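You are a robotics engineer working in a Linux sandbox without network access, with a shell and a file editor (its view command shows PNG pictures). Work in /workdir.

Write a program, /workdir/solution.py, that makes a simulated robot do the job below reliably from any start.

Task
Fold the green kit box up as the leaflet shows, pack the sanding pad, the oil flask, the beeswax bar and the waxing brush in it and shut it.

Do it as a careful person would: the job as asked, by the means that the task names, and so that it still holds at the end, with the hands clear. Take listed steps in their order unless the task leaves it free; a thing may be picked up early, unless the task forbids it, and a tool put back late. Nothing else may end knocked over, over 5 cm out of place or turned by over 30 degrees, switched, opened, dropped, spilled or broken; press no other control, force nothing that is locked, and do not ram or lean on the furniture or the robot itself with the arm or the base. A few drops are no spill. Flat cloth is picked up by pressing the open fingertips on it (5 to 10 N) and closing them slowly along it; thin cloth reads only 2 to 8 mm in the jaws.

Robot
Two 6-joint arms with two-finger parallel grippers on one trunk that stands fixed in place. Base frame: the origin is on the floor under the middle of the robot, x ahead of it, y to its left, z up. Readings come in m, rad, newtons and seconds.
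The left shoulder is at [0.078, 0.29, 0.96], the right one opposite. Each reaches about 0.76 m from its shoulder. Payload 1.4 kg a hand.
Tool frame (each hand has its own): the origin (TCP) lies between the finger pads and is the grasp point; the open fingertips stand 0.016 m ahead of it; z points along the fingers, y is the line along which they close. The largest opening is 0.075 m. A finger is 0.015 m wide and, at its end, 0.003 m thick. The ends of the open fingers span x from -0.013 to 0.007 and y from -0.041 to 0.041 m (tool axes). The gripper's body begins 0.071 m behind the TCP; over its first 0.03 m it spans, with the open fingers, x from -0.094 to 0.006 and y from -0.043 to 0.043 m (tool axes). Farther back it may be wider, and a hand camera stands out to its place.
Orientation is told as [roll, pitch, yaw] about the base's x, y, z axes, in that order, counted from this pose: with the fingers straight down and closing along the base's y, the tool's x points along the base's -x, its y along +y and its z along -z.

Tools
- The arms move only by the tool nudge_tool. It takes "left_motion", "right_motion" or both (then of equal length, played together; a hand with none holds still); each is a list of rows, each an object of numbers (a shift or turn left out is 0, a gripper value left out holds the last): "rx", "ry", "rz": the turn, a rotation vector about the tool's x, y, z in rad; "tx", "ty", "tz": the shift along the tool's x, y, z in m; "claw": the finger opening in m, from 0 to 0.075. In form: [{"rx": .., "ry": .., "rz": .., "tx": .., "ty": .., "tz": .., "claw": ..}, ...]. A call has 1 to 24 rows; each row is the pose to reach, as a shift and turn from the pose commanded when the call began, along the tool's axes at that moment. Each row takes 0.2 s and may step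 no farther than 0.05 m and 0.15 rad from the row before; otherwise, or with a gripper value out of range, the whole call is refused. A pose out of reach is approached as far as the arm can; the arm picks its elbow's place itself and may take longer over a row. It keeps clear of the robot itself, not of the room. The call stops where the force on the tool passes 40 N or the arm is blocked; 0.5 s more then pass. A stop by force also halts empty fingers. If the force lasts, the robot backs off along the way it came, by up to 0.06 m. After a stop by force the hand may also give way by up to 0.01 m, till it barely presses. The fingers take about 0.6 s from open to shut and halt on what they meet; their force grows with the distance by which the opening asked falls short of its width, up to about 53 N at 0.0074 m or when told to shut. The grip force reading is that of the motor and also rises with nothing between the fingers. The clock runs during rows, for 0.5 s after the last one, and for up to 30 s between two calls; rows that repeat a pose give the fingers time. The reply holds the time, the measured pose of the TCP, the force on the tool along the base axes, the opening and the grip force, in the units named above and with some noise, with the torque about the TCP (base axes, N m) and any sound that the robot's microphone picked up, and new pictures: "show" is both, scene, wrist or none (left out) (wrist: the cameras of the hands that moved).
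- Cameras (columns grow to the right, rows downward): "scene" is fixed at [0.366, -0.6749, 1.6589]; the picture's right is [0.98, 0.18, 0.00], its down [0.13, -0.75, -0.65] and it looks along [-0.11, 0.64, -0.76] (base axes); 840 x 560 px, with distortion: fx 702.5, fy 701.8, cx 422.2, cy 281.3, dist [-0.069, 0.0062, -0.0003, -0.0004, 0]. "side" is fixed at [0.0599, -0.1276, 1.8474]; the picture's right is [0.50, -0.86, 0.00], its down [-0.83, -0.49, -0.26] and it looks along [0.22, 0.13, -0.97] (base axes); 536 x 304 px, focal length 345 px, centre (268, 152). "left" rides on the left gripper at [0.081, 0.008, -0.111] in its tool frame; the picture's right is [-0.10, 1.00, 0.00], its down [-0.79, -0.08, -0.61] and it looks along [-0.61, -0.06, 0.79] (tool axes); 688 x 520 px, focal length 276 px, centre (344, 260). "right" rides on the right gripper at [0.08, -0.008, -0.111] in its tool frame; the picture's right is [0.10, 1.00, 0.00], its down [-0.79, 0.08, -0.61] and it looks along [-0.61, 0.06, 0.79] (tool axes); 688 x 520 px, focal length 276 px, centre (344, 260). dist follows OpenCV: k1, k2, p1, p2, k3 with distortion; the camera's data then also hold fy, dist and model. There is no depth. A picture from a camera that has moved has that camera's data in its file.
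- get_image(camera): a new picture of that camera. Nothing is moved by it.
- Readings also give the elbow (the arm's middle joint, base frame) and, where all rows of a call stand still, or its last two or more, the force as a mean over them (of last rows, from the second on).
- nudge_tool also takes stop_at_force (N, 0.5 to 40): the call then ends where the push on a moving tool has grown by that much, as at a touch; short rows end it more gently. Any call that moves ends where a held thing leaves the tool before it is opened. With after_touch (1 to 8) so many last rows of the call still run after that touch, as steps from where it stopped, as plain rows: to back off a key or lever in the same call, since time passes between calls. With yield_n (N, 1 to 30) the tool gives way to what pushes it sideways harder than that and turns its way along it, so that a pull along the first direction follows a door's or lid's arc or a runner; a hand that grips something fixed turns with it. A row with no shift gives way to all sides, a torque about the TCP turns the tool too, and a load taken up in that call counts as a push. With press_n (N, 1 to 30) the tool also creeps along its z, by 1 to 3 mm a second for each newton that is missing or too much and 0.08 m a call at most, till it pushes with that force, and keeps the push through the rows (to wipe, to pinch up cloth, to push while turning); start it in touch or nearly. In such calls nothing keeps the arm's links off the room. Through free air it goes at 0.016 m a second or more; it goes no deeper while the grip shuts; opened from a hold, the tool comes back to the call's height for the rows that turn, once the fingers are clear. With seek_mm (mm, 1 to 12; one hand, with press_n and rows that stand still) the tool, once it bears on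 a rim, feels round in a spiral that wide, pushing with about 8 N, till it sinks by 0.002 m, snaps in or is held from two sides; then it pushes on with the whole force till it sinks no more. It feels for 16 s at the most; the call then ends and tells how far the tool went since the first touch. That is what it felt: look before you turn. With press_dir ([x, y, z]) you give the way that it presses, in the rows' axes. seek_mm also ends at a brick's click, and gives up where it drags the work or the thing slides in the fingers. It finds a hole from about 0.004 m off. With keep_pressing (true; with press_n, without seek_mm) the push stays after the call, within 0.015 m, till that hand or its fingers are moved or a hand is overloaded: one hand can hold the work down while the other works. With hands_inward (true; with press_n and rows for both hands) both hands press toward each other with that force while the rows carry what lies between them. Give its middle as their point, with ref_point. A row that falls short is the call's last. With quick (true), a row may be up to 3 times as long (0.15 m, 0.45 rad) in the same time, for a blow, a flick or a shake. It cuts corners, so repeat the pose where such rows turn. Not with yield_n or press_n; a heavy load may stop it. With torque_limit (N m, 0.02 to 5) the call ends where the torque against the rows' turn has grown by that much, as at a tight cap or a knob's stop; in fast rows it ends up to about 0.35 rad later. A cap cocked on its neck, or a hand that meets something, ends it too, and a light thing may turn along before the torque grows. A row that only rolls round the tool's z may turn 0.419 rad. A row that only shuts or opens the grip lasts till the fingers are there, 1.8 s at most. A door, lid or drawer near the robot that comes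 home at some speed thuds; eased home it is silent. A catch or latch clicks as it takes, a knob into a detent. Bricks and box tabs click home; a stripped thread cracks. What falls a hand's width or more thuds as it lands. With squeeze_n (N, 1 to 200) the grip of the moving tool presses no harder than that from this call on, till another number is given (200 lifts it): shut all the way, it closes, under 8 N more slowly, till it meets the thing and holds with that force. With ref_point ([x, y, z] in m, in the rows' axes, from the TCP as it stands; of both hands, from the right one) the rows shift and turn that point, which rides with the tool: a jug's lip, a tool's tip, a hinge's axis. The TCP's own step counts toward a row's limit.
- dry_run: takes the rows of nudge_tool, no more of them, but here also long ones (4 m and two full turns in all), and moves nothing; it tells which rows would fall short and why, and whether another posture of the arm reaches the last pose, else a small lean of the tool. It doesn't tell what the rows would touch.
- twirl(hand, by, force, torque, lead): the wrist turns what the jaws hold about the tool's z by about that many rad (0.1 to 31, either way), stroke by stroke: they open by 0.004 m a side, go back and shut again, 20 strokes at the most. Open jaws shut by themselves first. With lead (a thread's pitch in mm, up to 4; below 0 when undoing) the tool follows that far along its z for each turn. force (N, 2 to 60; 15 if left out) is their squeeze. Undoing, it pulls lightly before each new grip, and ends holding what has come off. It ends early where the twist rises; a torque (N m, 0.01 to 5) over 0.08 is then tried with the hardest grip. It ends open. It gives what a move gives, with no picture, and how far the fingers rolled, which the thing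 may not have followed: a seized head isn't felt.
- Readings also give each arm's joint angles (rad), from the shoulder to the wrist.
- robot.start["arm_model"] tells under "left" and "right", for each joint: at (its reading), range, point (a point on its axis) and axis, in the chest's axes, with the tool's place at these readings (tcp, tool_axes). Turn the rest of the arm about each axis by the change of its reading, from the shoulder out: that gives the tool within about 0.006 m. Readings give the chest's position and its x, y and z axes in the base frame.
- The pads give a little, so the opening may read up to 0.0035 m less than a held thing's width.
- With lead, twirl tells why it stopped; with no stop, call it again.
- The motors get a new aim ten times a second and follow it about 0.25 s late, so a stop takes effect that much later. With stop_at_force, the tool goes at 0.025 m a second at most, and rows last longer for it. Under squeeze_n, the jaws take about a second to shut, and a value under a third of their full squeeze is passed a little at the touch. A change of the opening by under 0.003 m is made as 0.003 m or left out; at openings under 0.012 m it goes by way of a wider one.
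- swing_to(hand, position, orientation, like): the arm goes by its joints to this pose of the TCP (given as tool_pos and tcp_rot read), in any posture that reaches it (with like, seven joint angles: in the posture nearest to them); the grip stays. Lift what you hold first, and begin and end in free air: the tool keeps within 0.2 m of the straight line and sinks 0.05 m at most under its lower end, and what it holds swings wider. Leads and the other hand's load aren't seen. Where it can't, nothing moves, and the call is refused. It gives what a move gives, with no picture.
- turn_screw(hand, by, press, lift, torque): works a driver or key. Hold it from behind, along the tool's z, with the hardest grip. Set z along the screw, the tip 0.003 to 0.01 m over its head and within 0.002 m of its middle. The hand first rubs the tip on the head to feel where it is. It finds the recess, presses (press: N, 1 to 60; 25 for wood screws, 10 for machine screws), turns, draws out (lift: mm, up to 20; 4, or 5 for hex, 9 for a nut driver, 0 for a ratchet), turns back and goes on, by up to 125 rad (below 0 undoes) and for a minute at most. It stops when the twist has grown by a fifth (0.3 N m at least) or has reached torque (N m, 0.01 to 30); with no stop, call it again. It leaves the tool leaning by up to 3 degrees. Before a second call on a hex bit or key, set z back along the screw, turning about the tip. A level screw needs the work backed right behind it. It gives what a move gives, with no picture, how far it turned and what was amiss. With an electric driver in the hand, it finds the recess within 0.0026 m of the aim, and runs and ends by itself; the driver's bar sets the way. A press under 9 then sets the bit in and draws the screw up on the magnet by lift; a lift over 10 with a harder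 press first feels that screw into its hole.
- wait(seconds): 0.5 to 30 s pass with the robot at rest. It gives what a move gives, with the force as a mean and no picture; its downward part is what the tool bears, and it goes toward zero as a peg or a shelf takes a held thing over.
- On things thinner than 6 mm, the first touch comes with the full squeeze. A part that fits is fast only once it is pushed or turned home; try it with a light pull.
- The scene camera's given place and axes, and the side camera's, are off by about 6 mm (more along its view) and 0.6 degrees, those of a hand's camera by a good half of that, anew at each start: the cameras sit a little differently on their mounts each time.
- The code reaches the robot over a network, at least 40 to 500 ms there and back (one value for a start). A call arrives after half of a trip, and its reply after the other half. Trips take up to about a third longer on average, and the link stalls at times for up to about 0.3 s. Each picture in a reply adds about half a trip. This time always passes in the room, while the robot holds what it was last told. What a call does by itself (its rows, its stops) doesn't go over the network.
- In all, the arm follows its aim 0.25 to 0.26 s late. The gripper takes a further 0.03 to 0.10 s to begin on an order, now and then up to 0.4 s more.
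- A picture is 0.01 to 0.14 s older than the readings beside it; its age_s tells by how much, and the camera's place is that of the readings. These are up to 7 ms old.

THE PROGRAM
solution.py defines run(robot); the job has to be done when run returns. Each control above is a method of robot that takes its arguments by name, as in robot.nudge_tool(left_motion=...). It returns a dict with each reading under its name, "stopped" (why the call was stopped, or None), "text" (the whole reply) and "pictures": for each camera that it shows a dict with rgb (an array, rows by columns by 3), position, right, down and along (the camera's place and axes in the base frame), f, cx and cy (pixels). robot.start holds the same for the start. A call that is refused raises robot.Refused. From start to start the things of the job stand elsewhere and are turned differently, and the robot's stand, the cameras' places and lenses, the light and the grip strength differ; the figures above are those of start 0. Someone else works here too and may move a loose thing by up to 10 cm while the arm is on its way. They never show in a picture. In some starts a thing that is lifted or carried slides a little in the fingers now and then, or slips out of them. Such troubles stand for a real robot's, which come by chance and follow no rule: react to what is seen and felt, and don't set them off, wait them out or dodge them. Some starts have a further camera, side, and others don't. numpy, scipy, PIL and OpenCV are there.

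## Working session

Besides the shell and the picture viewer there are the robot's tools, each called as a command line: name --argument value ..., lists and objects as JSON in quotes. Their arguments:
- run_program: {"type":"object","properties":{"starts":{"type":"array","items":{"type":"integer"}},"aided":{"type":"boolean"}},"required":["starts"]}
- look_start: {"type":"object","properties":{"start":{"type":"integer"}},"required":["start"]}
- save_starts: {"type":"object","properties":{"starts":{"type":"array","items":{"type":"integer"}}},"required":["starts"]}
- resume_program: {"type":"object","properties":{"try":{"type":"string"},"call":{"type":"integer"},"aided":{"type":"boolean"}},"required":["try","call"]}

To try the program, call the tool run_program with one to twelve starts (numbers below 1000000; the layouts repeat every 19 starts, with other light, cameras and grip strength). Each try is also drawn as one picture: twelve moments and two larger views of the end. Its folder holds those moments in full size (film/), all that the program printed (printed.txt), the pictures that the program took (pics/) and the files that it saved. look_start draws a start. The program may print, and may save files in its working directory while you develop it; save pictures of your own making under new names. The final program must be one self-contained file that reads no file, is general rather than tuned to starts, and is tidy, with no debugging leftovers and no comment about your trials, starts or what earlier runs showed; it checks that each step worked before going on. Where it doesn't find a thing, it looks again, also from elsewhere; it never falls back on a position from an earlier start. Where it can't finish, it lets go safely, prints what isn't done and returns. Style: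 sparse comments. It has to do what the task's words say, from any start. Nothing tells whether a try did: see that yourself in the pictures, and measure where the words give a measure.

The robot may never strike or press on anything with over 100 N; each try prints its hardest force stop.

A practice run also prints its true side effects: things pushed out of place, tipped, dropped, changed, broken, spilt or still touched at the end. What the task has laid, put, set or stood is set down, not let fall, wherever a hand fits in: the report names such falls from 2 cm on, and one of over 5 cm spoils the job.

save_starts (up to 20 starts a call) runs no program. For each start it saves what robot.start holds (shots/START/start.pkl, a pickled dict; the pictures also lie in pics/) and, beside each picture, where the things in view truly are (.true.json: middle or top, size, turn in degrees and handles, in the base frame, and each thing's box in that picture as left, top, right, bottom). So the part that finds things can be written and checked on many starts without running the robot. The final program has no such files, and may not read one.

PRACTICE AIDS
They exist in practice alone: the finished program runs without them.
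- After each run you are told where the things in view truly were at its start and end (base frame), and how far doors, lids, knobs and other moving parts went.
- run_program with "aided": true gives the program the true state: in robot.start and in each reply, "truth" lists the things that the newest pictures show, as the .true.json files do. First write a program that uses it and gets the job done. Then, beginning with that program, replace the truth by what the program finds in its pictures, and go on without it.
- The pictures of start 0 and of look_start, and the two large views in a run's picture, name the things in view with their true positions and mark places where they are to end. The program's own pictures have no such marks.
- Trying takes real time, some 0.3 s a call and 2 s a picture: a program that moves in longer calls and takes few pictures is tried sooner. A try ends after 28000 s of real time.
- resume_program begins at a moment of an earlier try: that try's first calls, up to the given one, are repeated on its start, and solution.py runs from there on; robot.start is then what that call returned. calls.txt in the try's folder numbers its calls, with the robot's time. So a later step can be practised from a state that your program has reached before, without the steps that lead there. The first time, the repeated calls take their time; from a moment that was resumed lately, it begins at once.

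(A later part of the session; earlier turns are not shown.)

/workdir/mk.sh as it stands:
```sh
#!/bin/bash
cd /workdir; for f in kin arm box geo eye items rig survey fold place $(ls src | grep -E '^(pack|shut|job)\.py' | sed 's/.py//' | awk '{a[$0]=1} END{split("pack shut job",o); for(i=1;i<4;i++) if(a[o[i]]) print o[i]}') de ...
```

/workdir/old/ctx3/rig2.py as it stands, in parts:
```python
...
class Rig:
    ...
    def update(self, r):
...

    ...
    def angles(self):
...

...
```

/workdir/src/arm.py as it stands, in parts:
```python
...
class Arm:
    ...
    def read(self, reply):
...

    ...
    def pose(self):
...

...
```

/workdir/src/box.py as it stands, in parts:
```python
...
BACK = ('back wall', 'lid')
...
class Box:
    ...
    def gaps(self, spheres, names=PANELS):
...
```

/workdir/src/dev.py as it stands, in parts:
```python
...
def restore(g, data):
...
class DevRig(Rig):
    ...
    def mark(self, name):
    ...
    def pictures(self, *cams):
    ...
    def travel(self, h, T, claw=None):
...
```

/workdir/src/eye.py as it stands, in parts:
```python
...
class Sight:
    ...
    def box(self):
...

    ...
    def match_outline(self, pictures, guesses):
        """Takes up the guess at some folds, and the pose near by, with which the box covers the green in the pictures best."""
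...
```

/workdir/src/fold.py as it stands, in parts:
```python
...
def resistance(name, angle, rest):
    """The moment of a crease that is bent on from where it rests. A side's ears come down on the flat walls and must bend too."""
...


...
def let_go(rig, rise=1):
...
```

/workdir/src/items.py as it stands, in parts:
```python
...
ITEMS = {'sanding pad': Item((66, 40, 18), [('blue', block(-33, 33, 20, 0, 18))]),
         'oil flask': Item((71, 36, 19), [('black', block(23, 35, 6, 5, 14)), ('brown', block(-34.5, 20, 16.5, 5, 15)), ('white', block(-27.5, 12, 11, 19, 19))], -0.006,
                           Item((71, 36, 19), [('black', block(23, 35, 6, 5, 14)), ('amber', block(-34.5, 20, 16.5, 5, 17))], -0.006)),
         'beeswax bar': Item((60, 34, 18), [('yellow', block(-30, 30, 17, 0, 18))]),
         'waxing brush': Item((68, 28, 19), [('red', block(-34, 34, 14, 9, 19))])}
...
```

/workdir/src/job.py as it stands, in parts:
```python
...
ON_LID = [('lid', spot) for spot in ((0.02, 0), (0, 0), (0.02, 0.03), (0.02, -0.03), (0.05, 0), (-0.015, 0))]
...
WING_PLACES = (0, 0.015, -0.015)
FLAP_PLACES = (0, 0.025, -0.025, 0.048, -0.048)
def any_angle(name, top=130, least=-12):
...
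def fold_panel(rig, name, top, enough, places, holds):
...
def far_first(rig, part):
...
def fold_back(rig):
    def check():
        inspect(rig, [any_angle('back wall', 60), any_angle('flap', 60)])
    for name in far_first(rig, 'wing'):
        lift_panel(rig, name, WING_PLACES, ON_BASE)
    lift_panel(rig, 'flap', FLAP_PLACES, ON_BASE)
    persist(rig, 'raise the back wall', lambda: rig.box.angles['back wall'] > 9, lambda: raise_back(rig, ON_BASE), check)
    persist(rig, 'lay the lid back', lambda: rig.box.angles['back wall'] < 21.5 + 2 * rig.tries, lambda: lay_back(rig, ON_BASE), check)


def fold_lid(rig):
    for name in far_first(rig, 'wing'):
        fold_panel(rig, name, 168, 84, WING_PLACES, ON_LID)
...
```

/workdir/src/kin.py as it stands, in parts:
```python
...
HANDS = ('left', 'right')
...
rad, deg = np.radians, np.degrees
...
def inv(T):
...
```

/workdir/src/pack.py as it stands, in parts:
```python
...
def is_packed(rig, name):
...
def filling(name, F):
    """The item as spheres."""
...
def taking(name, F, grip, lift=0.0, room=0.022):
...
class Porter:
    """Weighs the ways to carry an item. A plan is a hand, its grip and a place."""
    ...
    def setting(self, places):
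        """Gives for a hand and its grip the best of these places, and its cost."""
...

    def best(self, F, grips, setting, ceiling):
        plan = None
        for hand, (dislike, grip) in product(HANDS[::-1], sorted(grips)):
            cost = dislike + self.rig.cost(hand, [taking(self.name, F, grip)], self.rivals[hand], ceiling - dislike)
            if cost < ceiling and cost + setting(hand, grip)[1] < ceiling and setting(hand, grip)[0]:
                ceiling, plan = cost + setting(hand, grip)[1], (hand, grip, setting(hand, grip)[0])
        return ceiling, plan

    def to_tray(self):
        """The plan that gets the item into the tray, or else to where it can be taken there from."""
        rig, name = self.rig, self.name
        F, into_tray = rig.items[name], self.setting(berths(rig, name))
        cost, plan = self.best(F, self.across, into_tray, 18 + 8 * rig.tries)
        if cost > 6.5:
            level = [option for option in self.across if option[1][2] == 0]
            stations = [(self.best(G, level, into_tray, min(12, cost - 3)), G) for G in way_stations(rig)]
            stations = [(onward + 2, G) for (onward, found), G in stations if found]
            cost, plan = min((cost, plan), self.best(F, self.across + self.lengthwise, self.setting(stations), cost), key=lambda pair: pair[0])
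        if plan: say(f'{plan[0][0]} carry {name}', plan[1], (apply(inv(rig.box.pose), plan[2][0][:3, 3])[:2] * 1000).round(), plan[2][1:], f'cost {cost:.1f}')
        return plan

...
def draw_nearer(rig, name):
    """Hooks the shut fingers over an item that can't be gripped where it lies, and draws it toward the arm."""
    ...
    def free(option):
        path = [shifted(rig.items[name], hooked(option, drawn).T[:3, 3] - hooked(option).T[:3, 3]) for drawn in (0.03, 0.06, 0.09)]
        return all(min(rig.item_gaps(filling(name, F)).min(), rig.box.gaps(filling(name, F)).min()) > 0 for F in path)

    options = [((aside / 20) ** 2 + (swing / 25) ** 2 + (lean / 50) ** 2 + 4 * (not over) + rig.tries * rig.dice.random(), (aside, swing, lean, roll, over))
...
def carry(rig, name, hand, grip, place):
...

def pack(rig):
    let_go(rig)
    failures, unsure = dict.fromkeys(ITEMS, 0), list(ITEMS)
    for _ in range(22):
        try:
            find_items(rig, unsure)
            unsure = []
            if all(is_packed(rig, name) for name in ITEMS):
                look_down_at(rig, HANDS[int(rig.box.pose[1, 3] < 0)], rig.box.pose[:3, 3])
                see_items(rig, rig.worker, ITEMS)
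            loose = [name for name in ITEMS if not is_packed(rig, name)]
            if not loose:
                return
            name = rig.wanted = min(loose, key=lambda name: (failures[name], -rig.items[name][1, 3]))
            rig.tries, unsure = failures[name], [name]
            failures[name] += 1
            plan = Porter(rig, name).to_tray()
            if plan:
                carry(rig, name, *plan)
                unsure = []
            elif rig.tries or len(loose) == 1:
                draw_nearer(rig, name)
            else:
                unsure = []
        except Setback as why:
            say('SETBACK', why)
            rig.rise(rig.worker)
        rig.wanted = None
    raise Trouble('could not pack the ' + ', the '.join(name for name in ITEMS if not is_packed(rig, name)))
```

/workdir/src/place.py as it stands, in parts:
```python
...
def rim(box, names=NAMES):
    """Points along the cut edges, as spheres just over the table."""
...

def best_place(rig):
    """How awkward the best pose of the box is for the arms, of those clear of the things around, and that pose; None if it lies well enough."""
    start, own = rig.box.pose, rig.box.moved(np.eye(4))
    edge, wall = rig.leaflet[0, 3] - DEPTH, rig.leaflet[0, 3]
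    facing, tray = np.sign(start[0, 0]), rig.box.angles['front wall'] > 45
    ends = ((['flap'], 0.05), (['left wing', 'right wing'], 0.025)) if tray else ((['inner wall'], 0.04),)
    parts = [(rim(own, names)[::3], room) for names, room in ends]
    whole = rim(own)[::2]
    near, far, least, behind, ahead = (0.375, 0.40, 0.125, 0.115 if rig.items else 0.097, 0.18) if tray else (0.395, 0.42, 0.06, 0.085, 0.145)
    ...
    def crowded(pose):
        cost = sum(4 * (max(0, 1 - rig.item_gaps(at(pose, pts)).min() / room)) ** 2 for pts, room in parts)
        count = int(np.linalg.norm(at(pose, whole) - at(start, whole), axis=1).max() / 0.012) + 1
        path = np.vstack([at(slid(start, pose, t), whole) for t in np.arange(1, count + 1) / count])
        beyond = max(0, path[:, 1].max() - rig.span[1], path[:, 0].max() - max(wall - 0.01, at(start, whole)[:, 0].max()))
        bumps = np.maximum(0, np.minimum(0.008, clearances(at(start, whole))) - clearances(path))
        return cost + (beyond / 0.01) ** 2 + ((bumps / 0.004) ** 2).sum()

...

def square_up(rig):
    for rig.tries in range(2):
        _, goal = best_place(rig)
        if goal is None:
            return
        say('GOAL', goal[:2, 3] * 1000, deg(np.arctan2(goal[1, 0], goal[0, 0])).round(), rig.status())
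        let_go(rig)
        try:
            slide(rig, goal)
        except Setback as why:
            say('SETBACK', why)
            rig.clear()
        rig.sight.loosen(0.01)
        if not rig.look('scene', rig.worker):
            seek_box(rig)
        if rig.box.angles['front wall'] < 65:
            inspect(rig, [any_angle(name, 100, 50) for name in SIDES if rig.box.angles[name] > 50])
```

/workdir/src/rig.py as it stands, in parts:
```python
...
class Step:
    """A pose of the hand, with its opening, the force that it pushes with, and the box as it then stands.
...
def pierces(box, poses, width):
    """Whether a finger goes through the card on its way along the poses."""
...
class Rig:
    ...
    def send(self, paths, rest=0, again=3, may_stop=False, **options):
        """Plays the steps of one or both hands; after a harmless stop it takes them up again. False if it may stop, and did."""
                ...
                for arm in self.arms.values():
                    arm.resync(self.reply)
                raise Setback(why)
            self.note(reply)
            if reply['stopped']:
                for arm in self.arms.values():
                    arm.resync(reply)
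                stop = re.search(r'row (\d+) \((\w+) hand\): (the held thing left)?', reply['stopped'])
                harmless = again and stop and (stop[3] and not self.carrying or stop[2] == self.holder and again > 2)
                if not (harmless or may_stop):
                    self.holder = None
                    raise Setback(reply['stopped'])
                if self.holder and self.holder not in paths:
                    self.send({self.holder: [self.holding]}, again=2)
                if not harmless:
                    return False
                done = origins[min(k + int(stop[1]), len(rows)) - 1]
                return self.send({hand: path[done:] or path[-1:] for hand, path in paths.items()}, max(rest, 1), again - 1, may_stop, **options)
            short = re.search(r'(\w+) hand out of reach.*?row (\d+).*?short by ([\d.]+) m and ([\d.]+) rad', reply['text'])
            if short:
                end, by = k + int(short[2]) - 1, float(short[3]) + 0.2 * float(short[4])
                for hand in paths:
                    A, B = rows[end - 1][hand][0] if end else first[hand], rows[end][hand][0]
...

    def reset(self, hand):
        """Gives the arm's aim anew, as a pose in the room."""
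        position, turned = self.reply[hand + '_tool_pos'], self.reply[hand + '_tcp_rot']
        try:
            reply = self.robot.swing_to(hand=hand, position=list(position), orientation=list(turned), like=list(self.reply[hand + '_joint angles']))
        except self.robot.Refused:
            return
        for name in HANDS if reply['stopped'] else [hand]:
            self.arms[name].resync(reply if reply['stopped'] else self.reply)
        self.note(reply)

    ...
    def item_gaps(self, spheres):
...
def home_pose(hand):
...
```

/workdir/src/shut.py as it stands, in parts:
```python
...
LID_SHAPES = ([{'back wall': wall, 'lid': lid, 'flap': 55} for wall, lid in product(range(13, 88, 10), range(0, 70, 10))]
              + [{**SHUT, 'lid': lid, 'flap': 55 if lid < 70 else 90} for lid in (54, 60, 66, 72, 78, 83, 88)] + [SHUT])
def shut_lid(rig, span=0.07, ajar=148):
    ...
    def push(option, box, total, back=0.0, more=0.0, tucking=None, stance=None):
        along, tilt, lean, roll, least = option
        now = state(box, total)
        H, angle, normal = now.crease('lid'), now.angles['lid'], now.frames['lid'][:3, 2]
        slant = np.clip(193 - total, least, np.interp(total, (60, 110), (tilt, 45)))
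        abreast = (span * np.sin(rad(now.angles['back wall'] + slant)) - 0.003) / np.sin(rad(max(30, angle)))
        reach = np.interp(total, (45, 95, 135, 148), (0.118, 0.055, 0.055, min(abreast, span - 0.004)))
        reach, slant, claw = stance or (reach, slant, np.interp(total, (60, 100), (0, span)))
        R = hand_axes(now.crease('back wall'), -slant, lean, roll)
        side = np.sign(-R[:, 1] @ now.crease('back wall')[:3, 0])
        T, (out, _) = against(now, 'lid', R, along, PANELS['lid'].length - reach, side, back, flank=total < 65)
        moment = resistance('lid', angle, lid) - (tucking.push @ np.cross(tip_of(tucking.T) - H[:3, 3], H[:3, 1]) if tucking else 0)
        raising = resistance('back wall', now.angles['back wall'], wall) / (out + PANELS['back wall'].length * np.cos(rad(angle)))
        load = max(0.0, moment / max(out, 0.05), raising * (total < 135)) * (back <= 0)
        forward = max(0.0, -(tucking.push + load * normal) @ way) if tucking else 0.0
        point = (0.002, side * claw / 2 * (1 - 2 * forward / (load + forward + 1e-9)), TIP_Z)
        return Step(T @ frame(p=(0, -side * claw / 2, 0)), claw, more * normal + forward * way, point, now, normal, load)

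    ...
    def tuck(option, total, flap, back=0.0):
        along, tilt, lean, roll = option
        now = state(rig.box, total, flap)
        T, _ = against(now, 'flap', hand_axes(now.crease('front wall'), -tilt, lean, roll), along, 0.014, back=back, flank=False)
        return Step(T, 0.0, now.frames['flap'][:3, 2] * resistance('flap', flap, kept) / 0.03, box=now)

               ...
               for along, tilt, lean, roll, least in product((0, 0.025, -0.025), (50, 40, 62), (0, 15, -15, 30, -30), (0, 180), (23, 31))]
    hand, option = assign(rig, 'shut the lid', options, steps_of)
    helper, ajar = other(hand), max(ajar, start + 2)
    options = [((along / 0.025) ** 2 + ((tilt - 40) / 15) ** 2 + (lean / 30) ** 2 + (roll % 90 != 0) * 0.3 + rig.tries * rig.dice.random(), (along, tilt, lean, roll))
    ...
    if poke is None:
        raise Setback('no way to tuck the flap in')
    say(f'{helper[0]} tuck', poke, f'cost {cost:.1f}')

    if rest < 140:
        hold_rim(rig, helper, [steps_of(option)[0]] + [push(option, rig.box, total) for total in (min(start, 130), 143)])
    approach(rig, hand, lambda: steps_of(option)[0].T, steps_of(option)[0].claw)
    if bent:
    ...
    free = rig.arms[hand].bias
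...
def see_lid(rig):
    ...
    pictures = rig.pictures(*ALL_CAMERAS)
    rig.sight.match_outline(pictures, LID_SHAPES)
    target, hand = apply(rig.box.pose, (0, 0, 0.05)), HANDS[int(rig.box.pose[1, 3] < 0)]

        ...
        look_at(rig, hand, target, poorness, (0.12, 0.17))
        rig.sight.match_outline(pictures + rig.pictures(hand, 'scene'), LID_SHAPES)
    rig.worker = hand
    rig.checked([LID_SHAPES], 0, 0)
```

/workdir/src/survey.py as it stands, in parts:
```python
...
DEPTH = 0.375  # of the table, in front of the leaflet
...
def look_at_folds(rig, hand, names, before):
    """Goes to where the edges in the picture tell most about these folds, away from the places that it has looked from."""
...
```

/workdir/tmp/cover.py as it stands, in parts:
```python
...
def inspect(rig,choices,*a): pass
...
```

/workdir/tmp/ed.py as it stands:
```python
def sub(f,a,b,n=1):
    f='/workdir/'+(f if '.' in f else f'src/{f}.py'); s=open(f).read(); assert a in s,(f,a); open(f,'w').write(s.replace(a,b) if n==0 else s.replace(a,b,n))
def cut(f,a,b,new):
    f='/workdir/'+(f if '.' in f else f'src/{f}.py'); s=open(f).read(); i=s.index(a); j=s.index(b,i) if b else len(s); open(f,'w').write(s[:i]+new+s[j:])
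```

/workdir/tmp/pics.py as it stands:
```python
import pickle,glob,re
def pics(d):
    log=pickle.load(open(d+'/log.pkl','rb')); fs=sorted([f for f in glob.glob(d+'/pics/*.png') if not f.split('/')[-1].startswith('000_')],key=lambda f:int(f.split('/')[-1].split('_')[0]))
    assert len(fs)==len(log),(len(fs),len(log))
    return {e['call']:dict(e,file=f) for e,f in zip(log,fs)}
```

```bash
cd /workdir && python3 - <<'E'
import glob,re,collections
C=collections.Counter()
for f in sorted(glob.glob('runs/04[0-6]_*/log.txt')+glob.glob('runs/051_*/log.txt')):
    L=open(f).read().split('\n'); ev=[]
    for i,l in enumerate(L):
        if l.strip().startswith('STOPPED'):
            m=re.search(r'row (\d+) \((\w+) hand\): (the held|the arm was bl|the force)',l); c=re.search(r'call (\d+) (\w+) rows (\d+)',L[i+1])
            if m and c: ev.append((int(c[1]),m[3][4:9],m[2][0],c[2][0],m[1],c[3]))
    if 'runs/051' in f or 'runs/046' in f: print(f[5:16],' '.join(f'{a}:{b}:{c}{"" if c==d else "/"+d}:{e}/{g}' for a,b,c,d,e,g in ev))
E
grep -n "def resync" -A12 src/arm.py; grep -n "def command" -A22 src/arm.py; sed -n '/^def roll_front/,/^def raise_back/p' src/fold.py
```

```text
046_start41 163:arm w:l:8/8 176:arm w:l:8/8 370:held:l:1/1 373:held:l:1/1 385:held:l:1/1 460:arm w:r:7/7 462:arm w:r:3/3
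046_start42 146:arm w:l:8/8 173:arm w:l:6/6 227:held:l:5/12 282:held:l:1/1 285:held:l:1/1 290:held:l:1/1 296:held:l:1/1 305:held:l:1/2 428:arm w:r:6/6 430:arm w:r:3/3 684:held:r:1/1
046_start43 262:held:l:1/1 266:held:l:1/1 271:held:l:1/1 279:held:l:1/1 282:held:l:2/2 345:arm w:r:7/7 347:arm w:r:3/3 668:held:r:10/19
046_start44 342:held:l:1/1 345:held:l:1/1 347:held:l:2/2 352:held:l:1/1 359:held:l:1/1 439:arm w:r:8/8 452:arm w:r:8/8 553:arm w:r:7/7 555:arm w:r:3/3 622:force:r:6/6
046_start46 74:arm w:r:6/6 90:arm w:r:6/6 316:held:l:1/1 320:held:l:1/1 323:held:l:1/1 335:held:l:2/2 412:arm w:r:7/7 414:arm w:r:3/3 485:held:r:3/3
046_start47 230:held:l:5/12 279:held:l:1/1 284:held:l:1/1 294:held:l:1/1 644:held:r:3/3 659:held:r:3/3
046_start49 165:arm w:l:7/7 296:held:l:1/1 301:held:l:1/1 303:held:l:2/2 307:held:l:1/1 310:held:l:1/1 318:held:l:1/1 382:force:l:3/6 404:arm w:r:8/8 415:arm w:r:6/6 436:arm w:r:1/1
046_start50 313:held:l:1/1 316:held:l:1/1 317:arm w:r:3/3 356:held:l:1/1 360:held:l:1/1 363:held:l:1/1 365:held:l:2/2 373:held:l:2/2
046_start51 326:held:l:1/1 329:held:l:1/1 333:held:l:1/1 342:held:l:1/1 403:arm w:r:7/7 416:arm w:r:7/7 476:held:r:5/6 495:arm w:r:8/8 508:arm w:r:8/8
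046_start52 231:held:l:5/12 270:held:l:1/1 274:held:l:1/1 278:held:l:1/1 279:held:l/r:1/3 282:held:l:1/1 289:held:l:1/1
046_start53 162:arm w:l:7/7 164:arm w:l:3/3 187:arm w:l:7/7 188:held:l/r:1/3 299:held:l:1/1 303:held:l:1/1 304:held:l/r:1/3 310:held:l:1/1 311:arm w:r:3/3 437:held:l:1/1 440:held:l:1/1 447:held:l:1/1
046_start56 93:arm w:l:5/5 313:held:l:1/1
051_start57 90:arm w:l:6/6 362:held:l:1/1 363:held:l/r:1/3 366:held:l:1/1 369:held:l:1/1 372:held:l:1/1 375:held:l:1/1 379:held:l:1/1 387:held:l:1/1
051_start58 303:held:l:1/1 308:held:l:1/1 310:held:l:2/2 312:held:l:1/2 315:held:l:1/1 319:held:l:1/1 322:held:l:1/1 330:held:l:1/2
051_start59 304:held:l:4/12 356:held:l:1/1 360:held:l:1/1 363:held:l:1/1
051_start62 260:held:l:5/12 326:held:l:1/1 328:held:l:2/2 330:held:l:2/2 334:held:l:1/1 337:held:l:1/1 340:held:l:1/1 349:held:l:1/1 353:held:l:2/2 412:arm w:r:8/8 425:force:l/r:8/8 439:arm w:r:8/8 486:held:r:5/6 506:arm w:r:7/7 508:arm w:r:3/3
051_start63 276:held:l:5/12 277:arm w:r:3/3 326:held:l:1/1 329:held:l:1/1 333:held:l:1/1 402:arm w:r:7/7 404:arm w:r:3/3
051_start64 344:held:l:1/1 347:held:l:1/1 350:held:l:1/1 353:held:l:1/1 356:held:l:1/1 360:force:r/l:2/3 365:held:l:1/1
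051_start66 243:held:l:5/15 287:held:l:1/1 292:held:l:1/1 294:held:l:1/2 297:held:l:1/1 302:held:l:1/1 306:force:r/l:2/3 307:arm w:r:3/3 390:force:l:1/1 431:force:l:1/1 464:held:l:1/1 474:held:l:1/1 477:held:l:1/1 484:held:l:1/1
051_start67 257:held:l:1/1 258:arm w:r:3/3 297:held:l:1/1 300:held:l:1/1 304:held:l:1/1 308:held:l:1/1 314:held:l:1/1 317:held:l:1/1 320:held:l:2/2 450:held:r:5/6
051_start71 253:held:l:4/12 309:held:l:1/1 312:held:l:1/1 317:held:l:1/1 401:force:r:2/2 415:force:l:3/6
051_start73 269:held:l:5/12 316:held:l:1/1 321:held:l:1/1 325:held:l:1/1 332:held:l:1/1
051_start74 144:arm w:l:7/7 146:arm w:l:3/3 247:held:r:5/15 250:held:r:4/8 297:held:r:1/1 300:held:r:1/1 304:held:r:1/1 307:held:r:1/1 311:force:l/r:2/3 316:held:r:1/1 324:arm w:r:3/3
051_start75 254:held:l:1/1 257:held:l:1/1 260:held:l:1/1 264:held:l:1/1 269:held:l:1/1 276:held:l:1/1
32:    def resync(self, reply):
33-        self.cmd = read_pose(reply, self.hand)
34-        self.aim = self.spring = ik(self.hand, self.cmd)[0]
35-        self.way, self.bias, self.fade, self.strain = np.zeros((4, 6))
36-
37-    def read(self, reply):
38-        self.q = ik(self.hand, read_pose(reply, self.hand))[0]
39-        self.lag = np.tanh((ik(self.hand, self.cmd)[0] - self.q) / 0.004)
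40-        self.width = reply[self.hand + '_width']
41-        self.grip = reply[self.hand + '_grip_force']
42-        self.force = np.array(reply.get(self.hand + '_mean force', reply[self.hand + '_wrist_force']))
43-
44-    def true_pose(self, q, lag, x=None, load=None):
70:    def command(self, step):
71-        """The pose to command so that the soft joints come to the step's pose, or push from there with its force."""
72-        q = self.joints_for(step.T)[0]
73-        self.bias = np.where(np.abs(self.bias) > np.abs(self.fade), self.bias - self.fade, 0)
74-        offsets = self.bias + self.yielding(q, step.push, step.point)
75-        offsets = offsets / max(1.0, self.overload(q, offsets))
76-        spring, self.strain = q + offsets, offsets * STIFFNESS
77-        self.way = np.clip(self.way + (spring - self.spring) / 0.004, -1, 1)
78-        self.aim, self.spring = q, spring
79-        return fk(self.hand, np.clip(spring + (FRICTION + BACKLASH) * self.way, Q_LOW, Q_HIGH))
80-
81-    def overload(self, q, offsets):
82-        """Above 1, the arm would lag its aim so far that it counts as blocked."""
83-        lag = jacobian(self.hand, q) @ offsets
84-        return max(np.abs(offsets).max() / 0.166, np.linalg.norm(lag[:3]) / 0.112, np.linalg.norm(lag[3:]) / 0.31)
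85-
86-    def yielding(self, q, force, point):
87-        return self.levers(q, point) @ force / STIFFNESS
88-
89-    def levers(self, q, point=(0, 0, TIP_Z)):
90-        T, pts, axes = chain(self.hand, q)
91-        return np.cross(axes, apply(T, point) - pts)
92-
def roll_front(rig, holds):
    """Bends the inner wall into a hook, pushes the front wall up by it, and rolls it over the ears."""
    box, rig.clicks = rig.box, 0
    H = box.crease('front wall')
    wall, hook = box.angles['front wall'], box.angles['wall top'] + box.angles['inner wall']
    rest = wall + hook
    first = min(0.012, apply(box.frames['inner wall'], (0.052, 0, -CARD / 2))[2] - TABLE - 0.001)
    # the front wall's angle, the wall top's and the inner wall's, and the share of their strength that wall and hook resist with
    path = np.array([(wall, box.angles['wall top'], box.angles['inner wall'], 0, 0)] + [row for row in (
        (10, 16, 24, 0.9, 0.9), (8, 27, 41, 0.7, 1), (25, 26.5, 39.5, 1, 0.95), (86, 26.5, 39.5, 1, 0.85),
        (87, 30, 70, 0.9, 1.2), (88, 45, 95, 0.9, 1.3), (90, 90, 90, 0.9, 1)) if sum(row[:3]) > rest + 10 and row[0] > wall - 5])

    def state(total):
        row = [np.interp(total, path[:, :3].sum(1), column) for column in path.T]
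        return rig.box.folded(dict(zip(FRONT, row))), np.array(row[3:])

    def push(option, total, back=0.0):
        along, tilt, lean, roll, steep, _ = option
        now, shares = state(total)
        R = hand_axes(H, np.interp(total, (40, 70, 90, 145, 185, 225, 270), (tilt, 0, 0, -steep, -steep, -8, 8)), lean, roll)
        side = np.sign(-R[:, 1] @ H[:3, 0])
        T, (out, _) = against(now, 'inner wall', R, along, np.interp(total, (40, 75), (first, 0.012)), side, back, flank=total < 90)
        claw = np.interp(total, (105, 140), (0, 0.058))
        if total > 145:
            claw = min(0.058, trailing_gap(now, T, side) + np.interp(total, (175, 200), (0.005, 0)))
        touch = apply(now.frames['inner wall'], (out, along, 0))
        levers = np.array([np.cross(-H[:3, 1], touch - apply(now.frames[name], (x, along, 0))) for name, x in (('front wall', 0), ('wall top', 0.0035))])
        force = np.linalg.lstsq(np.vstack([levers, 0.004 * np.eye(3)]), np.r_[shares * CREASE * 0.18, 0, 0, 0], rcond=None)[0]
        force = force * np.interp(total, (200, 250), (1, 0)) - np.interp(total, (200, 235, 270), (0, 5, 3)) * EZ
        force -= now.frames['front wall'][:3, 0] * max(0, np.interp(total, (60, 90), (6.5, 0)) + force @ now.frames['front wall'][:3, 0]) * (total < 90)
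        return Step(T @ frame(p=(0, -side * claw / 2, 0)), claw, force * (back <= 0), (0, side * claw / 2, TIP_Z), now)

    def trailing_gap(now, T, side):
        F = now.frames['front wall']
        p = (apply(T, finger_points(0, -side)) - F[:3, 3]) @ F[:3, :3]
        way = -side * T[:3, 1] @ F[:3, :3]
        gap = (p[:, 2] + CARD / 2) / -way[2]
        reach = p[:, 0] + gap * way[0]
        return max(0.0, gap[reach < max(0.0545, reach.min() + 0.001)].max())

    def steps_of(option):
        rolling = [push(option, rest, 0.015)] + [push(option, total) for total in (80, 144, 180, 220, 266) if total > rest]
        return rolling + [astride(rig, (option[-1], option[3]), 0.01, 0.012, 20)]

    options = [(((0.055 - along) / 0.02) ** 2 + ((tilt + 15) / 12) ** 2 + (lean / 18) ** 2 + ((28 - steep) / 8) ** 2 + (22 - heel) / 2,
                (along * np.cos(rad(roll)), tilt, lean, roll, steep, heel))
               for along, tilt, lean, roll, steep, heel in product((0.055, 0.04, 0.025), (-15, -5, 5, 15), (0, 12, -12, 24, -24), (0, 180), (28, 20), (22, 19))]
    hand, option = assign(rig, 'fold the front wall', options, steps_of, holds)
    approach(rig, hand, lambda: shifted(push(option, rest, 0.015).T, 0.008 * EZ), push(option, rest).claw)
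    rig.follow(hand, [Step(push(option, rest, back).T) for back in (0.014, 0.012, 0.006)], limit=3)
    totals = np.linspace(270, rest, int((270 - rest) / 9) + 2)[::-1]
    rig.follow(hand, [push(option, total) for total in totals], limit=6, patience=2)
    rig.send({hand: [Step(push(option, 270).T, 0.0)]}, rest=4, squeeze_n=40)
    rig.trace(hand, push(option, 270))
    rig.mark('rolled')
    if not 0.005 < rig.arms[hand].width < 0.02:
        raise Setback('the front wall has not come between the jaws')
    seat_tabs(rig, hand, (option[-1], option[3]))


def seat_tabs(rig, hand, option):
    """Presses the wall's top down with the heel of the hand while the jaws pinch the tabs into their slots."""
    arm = rig.arms[hand]

    def pressing(claw, down, rise=0.0):
        return astride(rig, option, apply(inv(rig.box.crease('front wall')), tip_of(arm.pose))[2] + rise, claw, down)

    rig.ease(hand, [Step(arm.pose, 0.022)], rows=3, squeeze_n=200)
    rig.send({hand: [Step(T) for T in line(arm.goal, astride(rig, option, 0.02, 0).T, 0.01, 0.06)]}, rest=1)
    rig.follow(hand, [astride(rig, option, 0.018, 0.016), astride(rig, option, 0.016, 0.012)], limit=4)
    for downs in ((6, 13, 19, 24), (18, 27), (18, 30)):
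        for down in downs:
            rig.send({hand: [pressing(0.012, down)]}, rest=1)
            rig.trace(hand, pressing(0.012, down))
        rig.send({hand: [pressing(0.0, down)]}, rest=2)
        rig.trace(hand, pressing(0.0, 24))
        rig.send({hand: [pressing(0.016, down)]}, rest=2)
        rig.trace(hand, pressing(0.016, 24))
        if rig.clicks > 1:
            break
    rig.ease(hand, [pressing(0.03, down) for down in (24, 16, 8, 0)] + [pressing(0.03, 0, 0.01)])
    rig.sight.expect(LOCKED, 1 if rig.clicks > 1 else 4)
    rig.withdraw(hand, 0.05)


def raise_back(rig, holds):
```

```bash
cd /workdir && python3 - <<'E'
import re
for r in '051_start57 051_start75 051_start67 046_start50 046_start43'.split():
    L=open(f'runs/{r}/log.txt').read().split('\n'); i=[k for k,l in enumerate(L) if l.startswith('MARK wings')][0]; j=[k for k,l in enumerate(L) if l.startswith('MARK folded')][0]
    last=None; print('==',r)
    for l in L[i:j+1]:
        m=re.search(r' lw=(\d+)',l)
        if 'fold the' in l or 'holder' in l or l.startswith('=>') or (m and m[1]!=last): print(re.sub(r'(fw|wt|iw|[lr]fe|[lr]be|[lr]s)=\S+ | load \[[^]]*\]| w \S+ g \d+|np.float64','',re.sub(' +',' ',l))[:170])
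        if m: last=m[1]
E
sed -n '/^def fold_over/,/^def fold_ear/p' src/fold.py
```

```text
== 051_start57
MARK wings 612 t 997.0 bw=14 fl=12 lw=86 rw=88 | 0.379 0.191 178 tilt 14
 holder left tip err [-3.2 4.7 -3.7] F [-2.4 2.7 21.2]
 628 r fl:63 err [ 0.5 -4.3 -4.6] bw=13 fl=55 lw=84 rw=88 | 0.379 0.192 178 tilt 13
=> 634 bw=13 fl=23 lw=80 rw=88 | 0.379 0.192 178 tilt 13 || m 18 v1 lw:84/80 
 holder left tip err [-3.5 4.6 -3.9] F [-1.5 2.9 19.6]
r fold the flap ((0, -15, 0, 180), None) cost -2.6 reach 0.0 {}
=> 655 bw=13 fl=50 lw=80 rw=88 | 0.379 0.192 178 tilt 13 || m 12 v0 
=> 661 bw=14 fl=50 lw=80 rw=88 | 0.379 0.193 178 || m 10 v0 pose [-9.4 1.6] -0.8 
== 051_start75
MARK wings 486 t 891.2 bw=17 fl=2 lw=89 rw=90 | 0.381 0.146 179 tilt 17
 holder left tip err [-5.2 4.5 -3.9] F [-3.3 4.3 21.6]
=> 501 bw=17 fl=13 lw=86 rw=90 | 0.381 0.146 179 tilt 17 || m 18 v1 
 holder left tip err [-4.9 4.2 -4. ] F [-2.2 3.7 20.9]
=> 516 bw=17 fl=22 lw=85 rw=90 | 0.382 0.146 179 tilt 17 || m 20 v1 
 holder left tip err [-4.6 3.9 -4.1] F [-3.9 4.1 20.7]
r fold the flap ((0, -15, 0, 180), None) cost -2.6 reach 0.0 {}
=> 537 bw=17 fl=52 lw=85 rw=90 | 0.382 0.146 179 tilt 17 || m 12 v0 
=> 545 bw=18 fl=52 lw=85 rw=90 | 0.382 0.149 179 || m 33 v1 pose [-8.1 -2.8] -0.1 
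== 051_start67
MARK wings 541 t 1003.4 bw=17 fl=3 lw=93 rw=93 | 0.415 0.133 180 tilt 17
 holder left tip err [-4.4 1.8 -4.2] F [-2. 1.4 19.7]
=> 555 bw=17 fl=14 lw=90 rw=93 | 0.415 0.133 180 tilt 17 || m 8 v0 lbe:84/80 
 holder left tip err [-4.4 1.9 -4.2] F [-1. 2. 20.7]
r fold the flap ((0, -5, 0, 90), None) cost -2.6 reach 0.2 {}
=> 579 bw=17 fl=42 lw=90 rw=92 | 0.415 0.133 180 tilt 17 || m 10 v0 fl:39/42 lbe:84/80 
 holder left tip err [-4.3 1.9 -4.2] F [-1.7 1. 20.4]
r fold the flap ((0.025, -15, 0, 180), None) cost -2.3 reach 0.0 {}
=> 599 bw=17 fl=58 lw=90 rw=92 | 0.415 0.133 180 tilt 17 || m 11 v0 lbe:84/80 
=> 605 bw=18 fl=58 lw=90 rw=92 | 0.415 0.137 180 || m 28 v0 pose [-6.1 4.3] -0.1 
== 046_start50
MARK wings 571 t 891.1 bw=14 li=4 fl=2 lw=95 rw=92 | 0.431 0.147 178 tilt 14
 holder left tip err [-4.5 -2.3 -5.8] F [-1.2 -0.2 17.1]
r fold the flap ((0, -15, 0, 180), None) cost -2.6 reach 0.0 {}
 590 r fl:56 err [ 0.8 -6.5 5.8] bw=14 li=10 fl=2 lw=94 rw=92 | 0.431 0.147 178 tilt 14
=> 622 bw=14 li=7 fl=2 lw=94 rw=92 | 0.435 0.157 176 || m 10 v2 pose [-16.8 -0.9] -0.0 bw:20/14 li:-2/7 fl:6/2 
 holder left tip err [-5.4 3.8 -5.8] F [-4.5 3.3 20. ]
=> 647 bw=13 li=2 fl=13 lw=89 rw=92 | 0.435 0.154 176 tilt 15 || m 6 v2 bw:19/13 li:-1/2 fl:4/13 lw:96/89 BADEST
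 holder left tip err [-5.6 3.3 -5.8] F [-2.9 2.5 20. ]
=> 663 bw=13 li=2 fl=21 lw=85 rw=92 | 0.435 0.154 176 tilt 15 || m 18 v1 bw:19/13 fl:26/21 lw:96/85 
 holder left tip err [-5.5 3.1 -5.8] F [-2.1 2.8 19.9]
r fold the flap ((0, -15, -15, 180), None) cost -2.3 reach 0.0 {}
=> 685 bw=13 li=2 fl=56 lw=85 rw=92 | 0.435 0.154 176 tilt 15 || m 5 v0 bw:19/13 lw:95/85 
=> 691 bw=11 li=4 fl=56 lw=85 rw=92 | 0.435 0.154 177 || m 17 v0 pose [-17.5 -0.3] 0.1 bw:16/11 li:-1/4 lw:95/85 
== 046_start43
MARK wings 519 t 968.8 bw=9 fl=5 lw=92 rw=91 | 0.430 0.137 178 tilt 9
 holder left tip err [-6.8 3.1 -5.8] F [-1.9 -0.1 18.3]
=> 533 bw=9 fl=14 lw=88 rw=91 | 0.430 0.137 178 tilt 9 || m 11 v0 bw:16/9 
 holder left tip err [-7.3 2.8 -5.8] F [-0.6 1.8 19.3]
r fold the flap ((0, -5, 0, 90), None) cost -2.8 reach 0.0 {}
=> 557 bw=9 fl=40 lw=88 rw=91 | 0.430 0.137 178 tilt 9 || m 10 v0 bw:16/9 
 holder left tip err [-7.1 3.4 -5.9] F [-2.6 0.7 18.6]
r fold the flap ((0, -15, 0, 180), None) cost -2.4 reach 0.0 {}
=> 578 bw=9 fl=55 lw=88 rw=91 | 0.430 0.137 178 tilt 9 || m 17 v0 bw:16/9 
=> 584 bw=10 fl=55 lw=88 rw=91 | 0.432 0.138 178 || m 45 v0 pose [-12.8 1.2] 0.0 
def fold_over(rig, name, top, places, holds):
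    """Pushes a raised panel over with the shut fingers, then lets it spring back to what it keeps."""
    panel = PANELS[name]
    rig.sight.tipped = holds[0][0] == 'lid'
    H, rest = rig.box.crease(name), rig.box.angles[name]
    deep = 0.3 * panel.length
    first = min(deep, panel.length * np.sin(rad(rest)) - 0.001)

    def push(option, angle, back=0.0):
        along, tilt, lean, roll = option
        now = rig.box.folded({name: angle})
        overlap = np.interp(angle, (55, 90), (first, deep))
        T, (out, _) = against(now, name, hand_axes(H, tilt, lean, roll), along, overlap, back=back)
        return pushing(now, name, T, (back <= 0) * resistance(name, angle + 1, rest) / max(out, panel.length - overlap))

    def press(angle, share=1.0):
        step = push(option, angle)
        return Step(step.T, 0.0, share * step.load * step.normal, box=step.box)

    hang = {pose: overhang(hand_axes(H, *pose), H) for pose in product((-25, -15, -5, 5, 15, 25), (0, 15, -15, 30, -30, 42, -42), range(0, 360, 45))}
    options = [(i * 0.2 + (max(0, h + 5) / 12) ** 2 + (pose[0] / 30) ** 2 + (pose[1] / 30) ** 2 + (pose[2] % 90 != 0) * 0.3, (along, *pose))
               for i, along in enumerate(places) for pose, h in hang.items() if h < 45]
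    hand, option = assign(rig, 'fold the ' + name, options, lambda o: [push(o, rest, 0.011), push(o, 80), push(o, top)], holds)
    approach(rig, hand, lambda: shifted(push(option, rest, 0.011).T, 0.008 * EZ), 0.0)
    rig.follow(hand, [Step(push(option, rest, back).T) for back in (0.01, 0.008, 0.003)], limit=3)
    angles, free = np.linspace(rest, top, int((top - rest) / 9) + 2), rig.arms[hand].bias
    rig.follow(hand, [push(option, angle) for angle in angles[angles < 85]], patience=3)
    rig.arms[hand].bias = free
    rig.follow(hand, [press(angle, 0.85) for angle in np.r_[angles[angles >= 85], top]], 8, patience=2)
    kept = kept_angle(min(top, 150) if ears_of(name) else top)
    rig.ease(hand, [press(angle, max(0, 0.6 - i / 10)) for i, angle in enumerate(np.linspace(top, kept - 10, 12))] + [push(option, kept - 10, 0.006)], rows=8)
    rig.sight.expect({name: kept, **dict.fromkeys(ears_of(name), -10)}, 6)
    rig.withdraw(hand)


def fold_ear(rig, name, holds, top=163, loose=0.0048):
```

```bash
cd /workdir && python3 - <<'E'
import sys; sys.path.insert(0,'tmp')
from ed import *
sub('shut',"""        forward = max(0.0, -(tucking.push + load * normal) @ way) if tucking else 0.0
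""","""        drag = -now.frames['lid'][:3, 0] * load * np.interp(total, (125, 145, 175), (0, 0.35, 0))  # so that the push doesn't slide the box
        forward = max(0.0, -(tucking.push + load * normal + drag) @ way) if tucking else 0.0
""")
sub('shut',"more * normal + forward * way, point","more * normal + drag + forward * way, point")
sub('shut',"resistance('flap', flap, kept) / 0.03, box=now)","resistance('flap', flap, kept) / 0.043, box=now)")
sub('shut',"""    rig.sight.match_outline(pictures, LID_SHAPES)
    target""","""    rig.sight.match_outline(pictures, LID_SHAPES)
    target""")
sub('shut',"""        rig.sight.match_outline(pictures + rig.pictures(hand, 'scene'), LID_SHAPES)
""","""        pictures += rig.pictures(hand, 'scene')
        rig.sight.match_outline(pictures, LID_SHAPES)
    if rig.box.angles['lid'] < 70:
        wall, lid = (rig.box.angles[name] for name in BACK)
        rig.sight.match_outline(pictures, [{'back wall': wall + a, 'lid': lid + b, 'flap': flap} for a, b, flap in product((0, 4, -4), (0, 5, -5), (55, 70, 85))])
""")
sub('rig',"""                    self.send({self.holder: [self.holding]}, again=2)
""","""                    self.hold_again()
""")
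sub('rig',"""or stop[2] == self.holder and again > 2)""","""or stop[2] == self.holder and again > 2)""")
sub('rig',"""    def reset(self, hand):""","""    def hold_again(self):
        \"\"\"A stop takes the push off both hands. Where the holder is stopped in pressing again, it presses less.\"\"\"
        step = self.holding
        for share in (1, 0.9, 0.75, 0.6):
            if self.send({self.holder: [Step(step.T, 0.0, step.push * share * part, step.point) for part in (0.4, 0.75, 1)]}, again=0, may_stop=True):
                return

    def reset(self, hand):""")
sub('job',"""    for name in far_first(rig, 'wing'):
        fold_panel(rig, name, 168, 84, WING_PLACES, ON_LID)
    rig.mark('wings')
    fold_panel(rig, 'flap', 100, 42, FLAP_PLACES, ON_LID)
    let_go(rig)
    for hand in HANDS:
        rig.travel(hand, home_pose(hand))
    inspect(rig, [any_angle('back wall', 60)])
""","""    \"\"\"The hand that holds the lid may brush a wing outward, and such a wing would come down on the tray's rim.\"\"\"
    wings = far_first(rig, 'wing')
    for _ in range(3):
        for name in wings:
            fold_panel(rig, name, 170, 85, WING_PLACES, ON_LID)
        fold_panel(rig, 'flap', 100, 42, FLAP_PLACES, ON_LID)
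        let_go(rig)
        for hand in HANDS:
            rig.travel(hand, home_pose(hand))
        inspect(rig, [any_angle('back wall', 60)])
        for name in wings:
            look_at_folds(rig, rig.worker, [name], [])
            inspect(rig, [any_angle(name, 110, 56)])
        if min(rig.box.angles[name] for name in wings) > 85:
            break
""")
E
grep -n "def make_up" -A14 src/arm.py; grep -n "^def support" -A16 src/eye.py; grep -h "^=>" runs/051_*/log.txt runs/046_*/log.txt | grep -o " [lr]w:[0-9]*/[0-9]*" | awk -F'[:/]' '$3>70{print}' | sort | uniq -c | sort -k1,1nr | awk '{printf "%s(%s) ",$2,$1}'; sed -n 97,104p src/dev.py
```

```text
97:    def make_up(self, gain, limit):
98-        """Aims farther by what the joints fall short; False once that takes the limit's force."""
99-        self.bias = self.bias + gain * (self.aim - self.q + BACKLASH * self.lag)
100-        share = np.linalg.norm(self.load(self.bias)) / limit
101-        self.bias /= max(1.0, share)
102-        return share < 1
103-
104-    def rows(self, targets):
105-        out = []
106-        for T, claw in targets:
107-            D = inv(self.cmd) @ T
108-            out.append(dict(zip(('tx', 'ty', 'tz', 'rx', 'ry', 'rz'), map(float, np.r_[D[:3, 3], logm(D[:3, :3])]))))
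109-            if claw is not None:
110-                out[-1]['claw'] = float(np.clip(claw, 0, OPEN))
111-        self.cmd = targets[-1][0]
138:def support(picture, box):
139-    """By how much the picture bears out a box of this shape."""
140-    C = box.pose @ picture.view
141-    pts, uv, across, _ = visible_edges(picture, C, box)
142-    spread = 0.7 + 0.0015 * picture.focal[0] / ((pts - C[:3, 3]) @ C[:3, 2])
143-    miss = find_edges(picture, uv, across, 2 * spread + 1)
144-    return (np.nan_to_num(np.exp(-0.5 * (miss / spread) ** 2)) - 0.35).sum()
145-
146-
147-def coverage(picture, box):
148-    """The green area that the box's shape takes up in the picture, less the area that it takes up without green."""
149-    C, mask = picture.pose, np.zeros(picture.green.shape, np.uint8)
150-    for F, solid in zip(box.frames.values(), SOLIDS):
151-        pts = apply(F, solid)
152-        if ((pts - C[:3, 3]) @ C[:3, 2]).min() > 0.01:
153-            cv2.fillConvexPoly(mask, cv2.convexHull(np.int32(8 * picture.project(C, pts))), 1, shift=3)
154-    return cv2.mean(picture.greenness, mask)[0] * cv2.countNonZero(mask) * picture.pixel ** 2
rw:93/87(8) lw:94/88(5) lw:94/84(3) lw:95/85(3) lw:81/84(1) lw:83/88(1) lw:84/80(1) lw:87/92(1) lw:94/85(1) lw:96/85(1) lw:96/89(1) rw:93/88(1) rw:93/89(1) rw:96/92(1)     def errors(self):
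        if 'green kit box' not in self.things: return ''
        B = self.true_pose(); b = self.box
        return ('' if self.sight.tipped else f'pose {(b.pose[:2, 3] - B[:2, 3]) * 1000} {deg(wrap(self.sight.x[58] - np.arctan2(B[1, 0], B[0, 0]))):.1f} ') + ' '.join(f'{short(k)}:{b.angles[k]:.0f}/{v:.0f}' for k, v in self.true.items() if abs(v - b.angles[k]) > 3.5)
    def checked(self, choices, margin, views):
        b = self.box
        bad = [n for c in choices for n in c[0] if abs(sum(self.true[k] - b.angles[k] for k in c[0])) > 8]
        say('=>', self.calls, self.status(), f'|| m {margin:.0f} v{views}', self.errors(), 'BADEST' if bad else '')
```

```bash
cd /workdir && python3 - <<'E'
import sys; sys.path.insert(0,'tmp')
from ed import *
sub('pack',"""            if cost < ceiling and cost + setting(hand, grip)[1] < ceiling and setting(hand, grip)[0]:
""","""            if cost < ceiling and self.is_open(F, grip) and cost + setting(hand, grip)[1] < ceiling and setting(hand, grip)[0]:
""")
sub('pack',"""    def best(self, F, grips, setting, ceiling):""","""    def is_open(self, F, grip):
        \"\"\"Whether the fingers get down to the item without any card coming between them.\"\"\"
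        above, down = (taking(self.name, F, grip, lift) for lift in (0.08, 0.003))
        return not any(pierces(self.rig.box, [above.T, down.T], width) for width in (0, down.claw / 2, down.claw + 0.008))

    def best(self, F, grips, setting, ceiling):""")
sub('pack',"""        return all(min(rig.item_gaps(filling(name, F)).min(), rig.box.gaps(filling(name, F)).min()) > 0 for F in path)
""","""        return all(min(rig.item_gaps(filling(name, F)).min(), rig.box.gaps(filling(name, F)).min(), F[0, 3] - rig.leaflet[0, 3] + DEPTH - 0.05) > 0 for F in path)
""")
sub('pack',"""def pack(rig):""","""def make_way(rig):
    \"\"\"Draws the box away from an item that lies too near it to be gripped.\"\"\"
    packed = {name: inv(rig.box.pose) @ rig.items.pop(name) for name in ITEMS if is_packed(rig, name)}
    rig.wanted = None
    try:
        square_up(rig, 30)
    finally:
        rig.items.update({name: rig.box.pose @ F for name, F in packed.items()})


def pack(rig):""")
sub('pack',"""            elif rig.tries or len(loose) == 1:
                draw_nearer(rig, name)
""","""            elif rig.tries % 2 == 0 and rig.box.gaps(filling(name, rig.items[name])).min() < 0.04:
                make_way(rig)
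            elif rig.tries or len(loose) == 1:
                draw_nearer(rig, name)
""")
sub('place',"def best_place(rig):","def best_place(rig, shyness=4):")
sub('place',"cost = sum(4 * (max(0, 1","cost = sum(shyness * (max(0, 1")
sub('place',"def square_up(rig):","def square_up(rig, shyness=4):")
sub('place',"_, goal = best_place(rig)","_, goal = best_place(rig, shyness)")
E
cat > tmp/t62.py <<'E'
exec(open('/workdir/tmp/off.py').read())
from pics import pics
P=pics('/workdir/runs/051_start62')
g=restore(DevRig.__new__(DevRig),zlib.decompress(P[723]['state'])); g.record=[]
print({k:(F[:3,3]*1000).round() for k,F in g.items.items()}, g.box.pose[:3,3], g.span, g.leaflet[0,3])
name='waxing brush'; g.wanted=name
print('gap',g.box.gaps(filling(name,g.items[name])).min())
import time
for g.tries in (0,1,2):
    t=time.time(); p=Porter(g,name).to_tray(); print(g.tries, p and p[:2], time.time()-t)
packed = {n: inv(g.box.pose) @ g.items.pop(n) for n in ITEMS if is_packed(g, n)}
g.wanted=None
for shy in (4,30):
    c,goal=best_place(g,shy); print(shy,c,None if goal is None else (goal[:3,3],deg(np.arctan2(goal[1,0],goal[0,0]))))
E
export OMP_NUM_THREADS=1 OPENBLAS_NUM_THREADS=1; python3 tmp/t62.py
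```

```text
{'oil flask': array([456., 117., 743.]), 'beeswax bar': array([377., 171., 743.]), 'sanding pad': array([377., 117., 743.]), 'waxing brush': array([ 339., -133.,  740.])} [0.4 0.1 0.7] (np.float64(-0.22268643394880433), np.float64(0.3451336677272345)) 0.5837168229962523
gap 0.03562485967842922
r carry waxing brush (270, 15, 0) [-146. -292.] (0, 13) cost 13.6
0 ('right', (270, 15, 0)) 5.76868462562561
r carry waxing brush (270, 15, 0) [-146. -292.] (0, 13) cost 14.6
1 ('right', (270, 15, 0)) 5.105230093002319
r carry waxing brush (270, 15, 0) [-146. -292.] (0, 13) cost 16.3
2 ('right', (270, 15, 0)) 4.75944709777832
4 1.7001898740102357 (array([0.4, 0.2, 0.7]), np.float64(0.0))
30 2.4717801771548773 (array([0.4, 0.2, 0.7]), np.float64(0.0))
```

```bash
cd /workdir && python3 - <<'E'
import sys; sys.path.insert(0,'tmp')
from ed import *
sub('pack',"""            plan = Porter(rig, name).to_tray()
            if plan:
                carry(rig, name, *plan)
                unsure = []
            elif rig.tries % 2 == 0 and rig.box.gaps(filling(name, rig.items[name])).min() < 0.04:
                make_way(rig)
""","""            cost, plan = Porter(rig, name).to_tray()
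            if cost > 8 and rig.box.gaps(filling(name, rig.items[name])).min() < 0.05 and name not in cramped:
                cramped.add(name)
                make_way(rig)
            elif plan:
                carry(rig, name, *plan)
                unsure = []
""")
sub('pack',"failures, unsure = dict.fromkeys(ITEMS, 0), list(ITEMS)","failures, unsure, cramped = dict.fromkeys(ITEMS, 0), list(ITEMS), set()")
sub('pack',"""f'cost {cost:.1f}')
        return plan

    def aside""","""f'cost {cost:.1f}')
        return cost, plan

    def aside""")
sub('pack','"""The plan that gets the item into the tray, or else to where it can be taken there from."""','"""The cost and the plan of getting the item into the tray, or else to where it can be taken there from."""')
E
grep -n "to_tray" tmp/*.py | cut -c1-80; cat res.sh src/p2.py; ls runs/051_start{75,74,62,57,58,66}/ck_{packed,folded,wings}* 2>/dev/null | tr '\n' ' '; ./mk.sh p1; export OMP_NUM_THREADS=1 OPENBLAS_NUM_THREADS=1; (timeout 550 python3 tmp/b4.py 9 14 6:err=.006 3 2>&1 | tail -5)
```

```text
tmp/e3.py:101:sub('src/pack.py', "best(G, level, into_tray, cost - 8)", "best(G,
tmp/e3.py:109:sub('src/pack.py', "cost, plan = best(F, across, into_tray, 50)", 
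tmp/t62.py:10:    t=time.time(); p=Porter(g,name).to_tray(); print(g.tries, p an
#!/bin/bash
# res.sh RUN MARK files... : build with a saved state
f=$(ls /workdir/runs/$1*/ck_$2_*.txt); echo $f; shift 2
cd /workdir; ./mk.sh "$@"; echo "STATE = '$(cat $f)'" >> solution.py
SHUT_TRIES = 2
def play(g):
    g.verbose = True
    stages(g,'shut','shut')
    g.robot.wait(seconds=10); say('END', g.status())
runs/051_start57/ck_folded_661.txt runs/051_start57/ck_packed_759.txt runs/051_start57/ck_wings_612.txt runs/051_start58/ck_folded_578.txt runs/051_start58/ck_packed_716.txt runs/051_start58/ck_wings_534.txt runs/051_start62/ck_folded_648.txt runs/051_start62/ck_wings_594.txt runs/051_start66/ck_folded_756.txt runs/051_start66/ck_packed_872.txt runs/051_start66/ck_wings_724.txt runs/051_start74/ck_folded_664.txt runs/051_start74/ck_packed_755.txt runs/051_start74/ck_wings_635.txt runs/051_start75/ck_folded_545.txt runs/051_start75/ck_packed_635.txt runs/051_start75/ck_wings_486.txt sh n9 s9 [0.378, 0.139]->[0.377, 0.138] 17/0: 87/95/82 maxflap 112 setb [] cost [(shut 0), (tuck 0), (hold 1)]
sh n14 s114 [0.385, 0.132]->[0.385, 0.133] 17/0: 87/95/82 maxflap 112 setb [] cost [(shut 0), (tuck 0), (hold 1)]
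sh n6 s206 [0.415, 0.202]->[0.415, 0.203] 17/0: 87/95/82 maxflap 112 setb [] cost [(shut 0), (tuck 0), (hold 0)]
sh n3 s303 [0.428, 0.143]->[0.427, 0.142] 17/0: 87/95/82 maxflap 112 setb [] cost [(shut 0), (tuck 0), (hold 1)]
```

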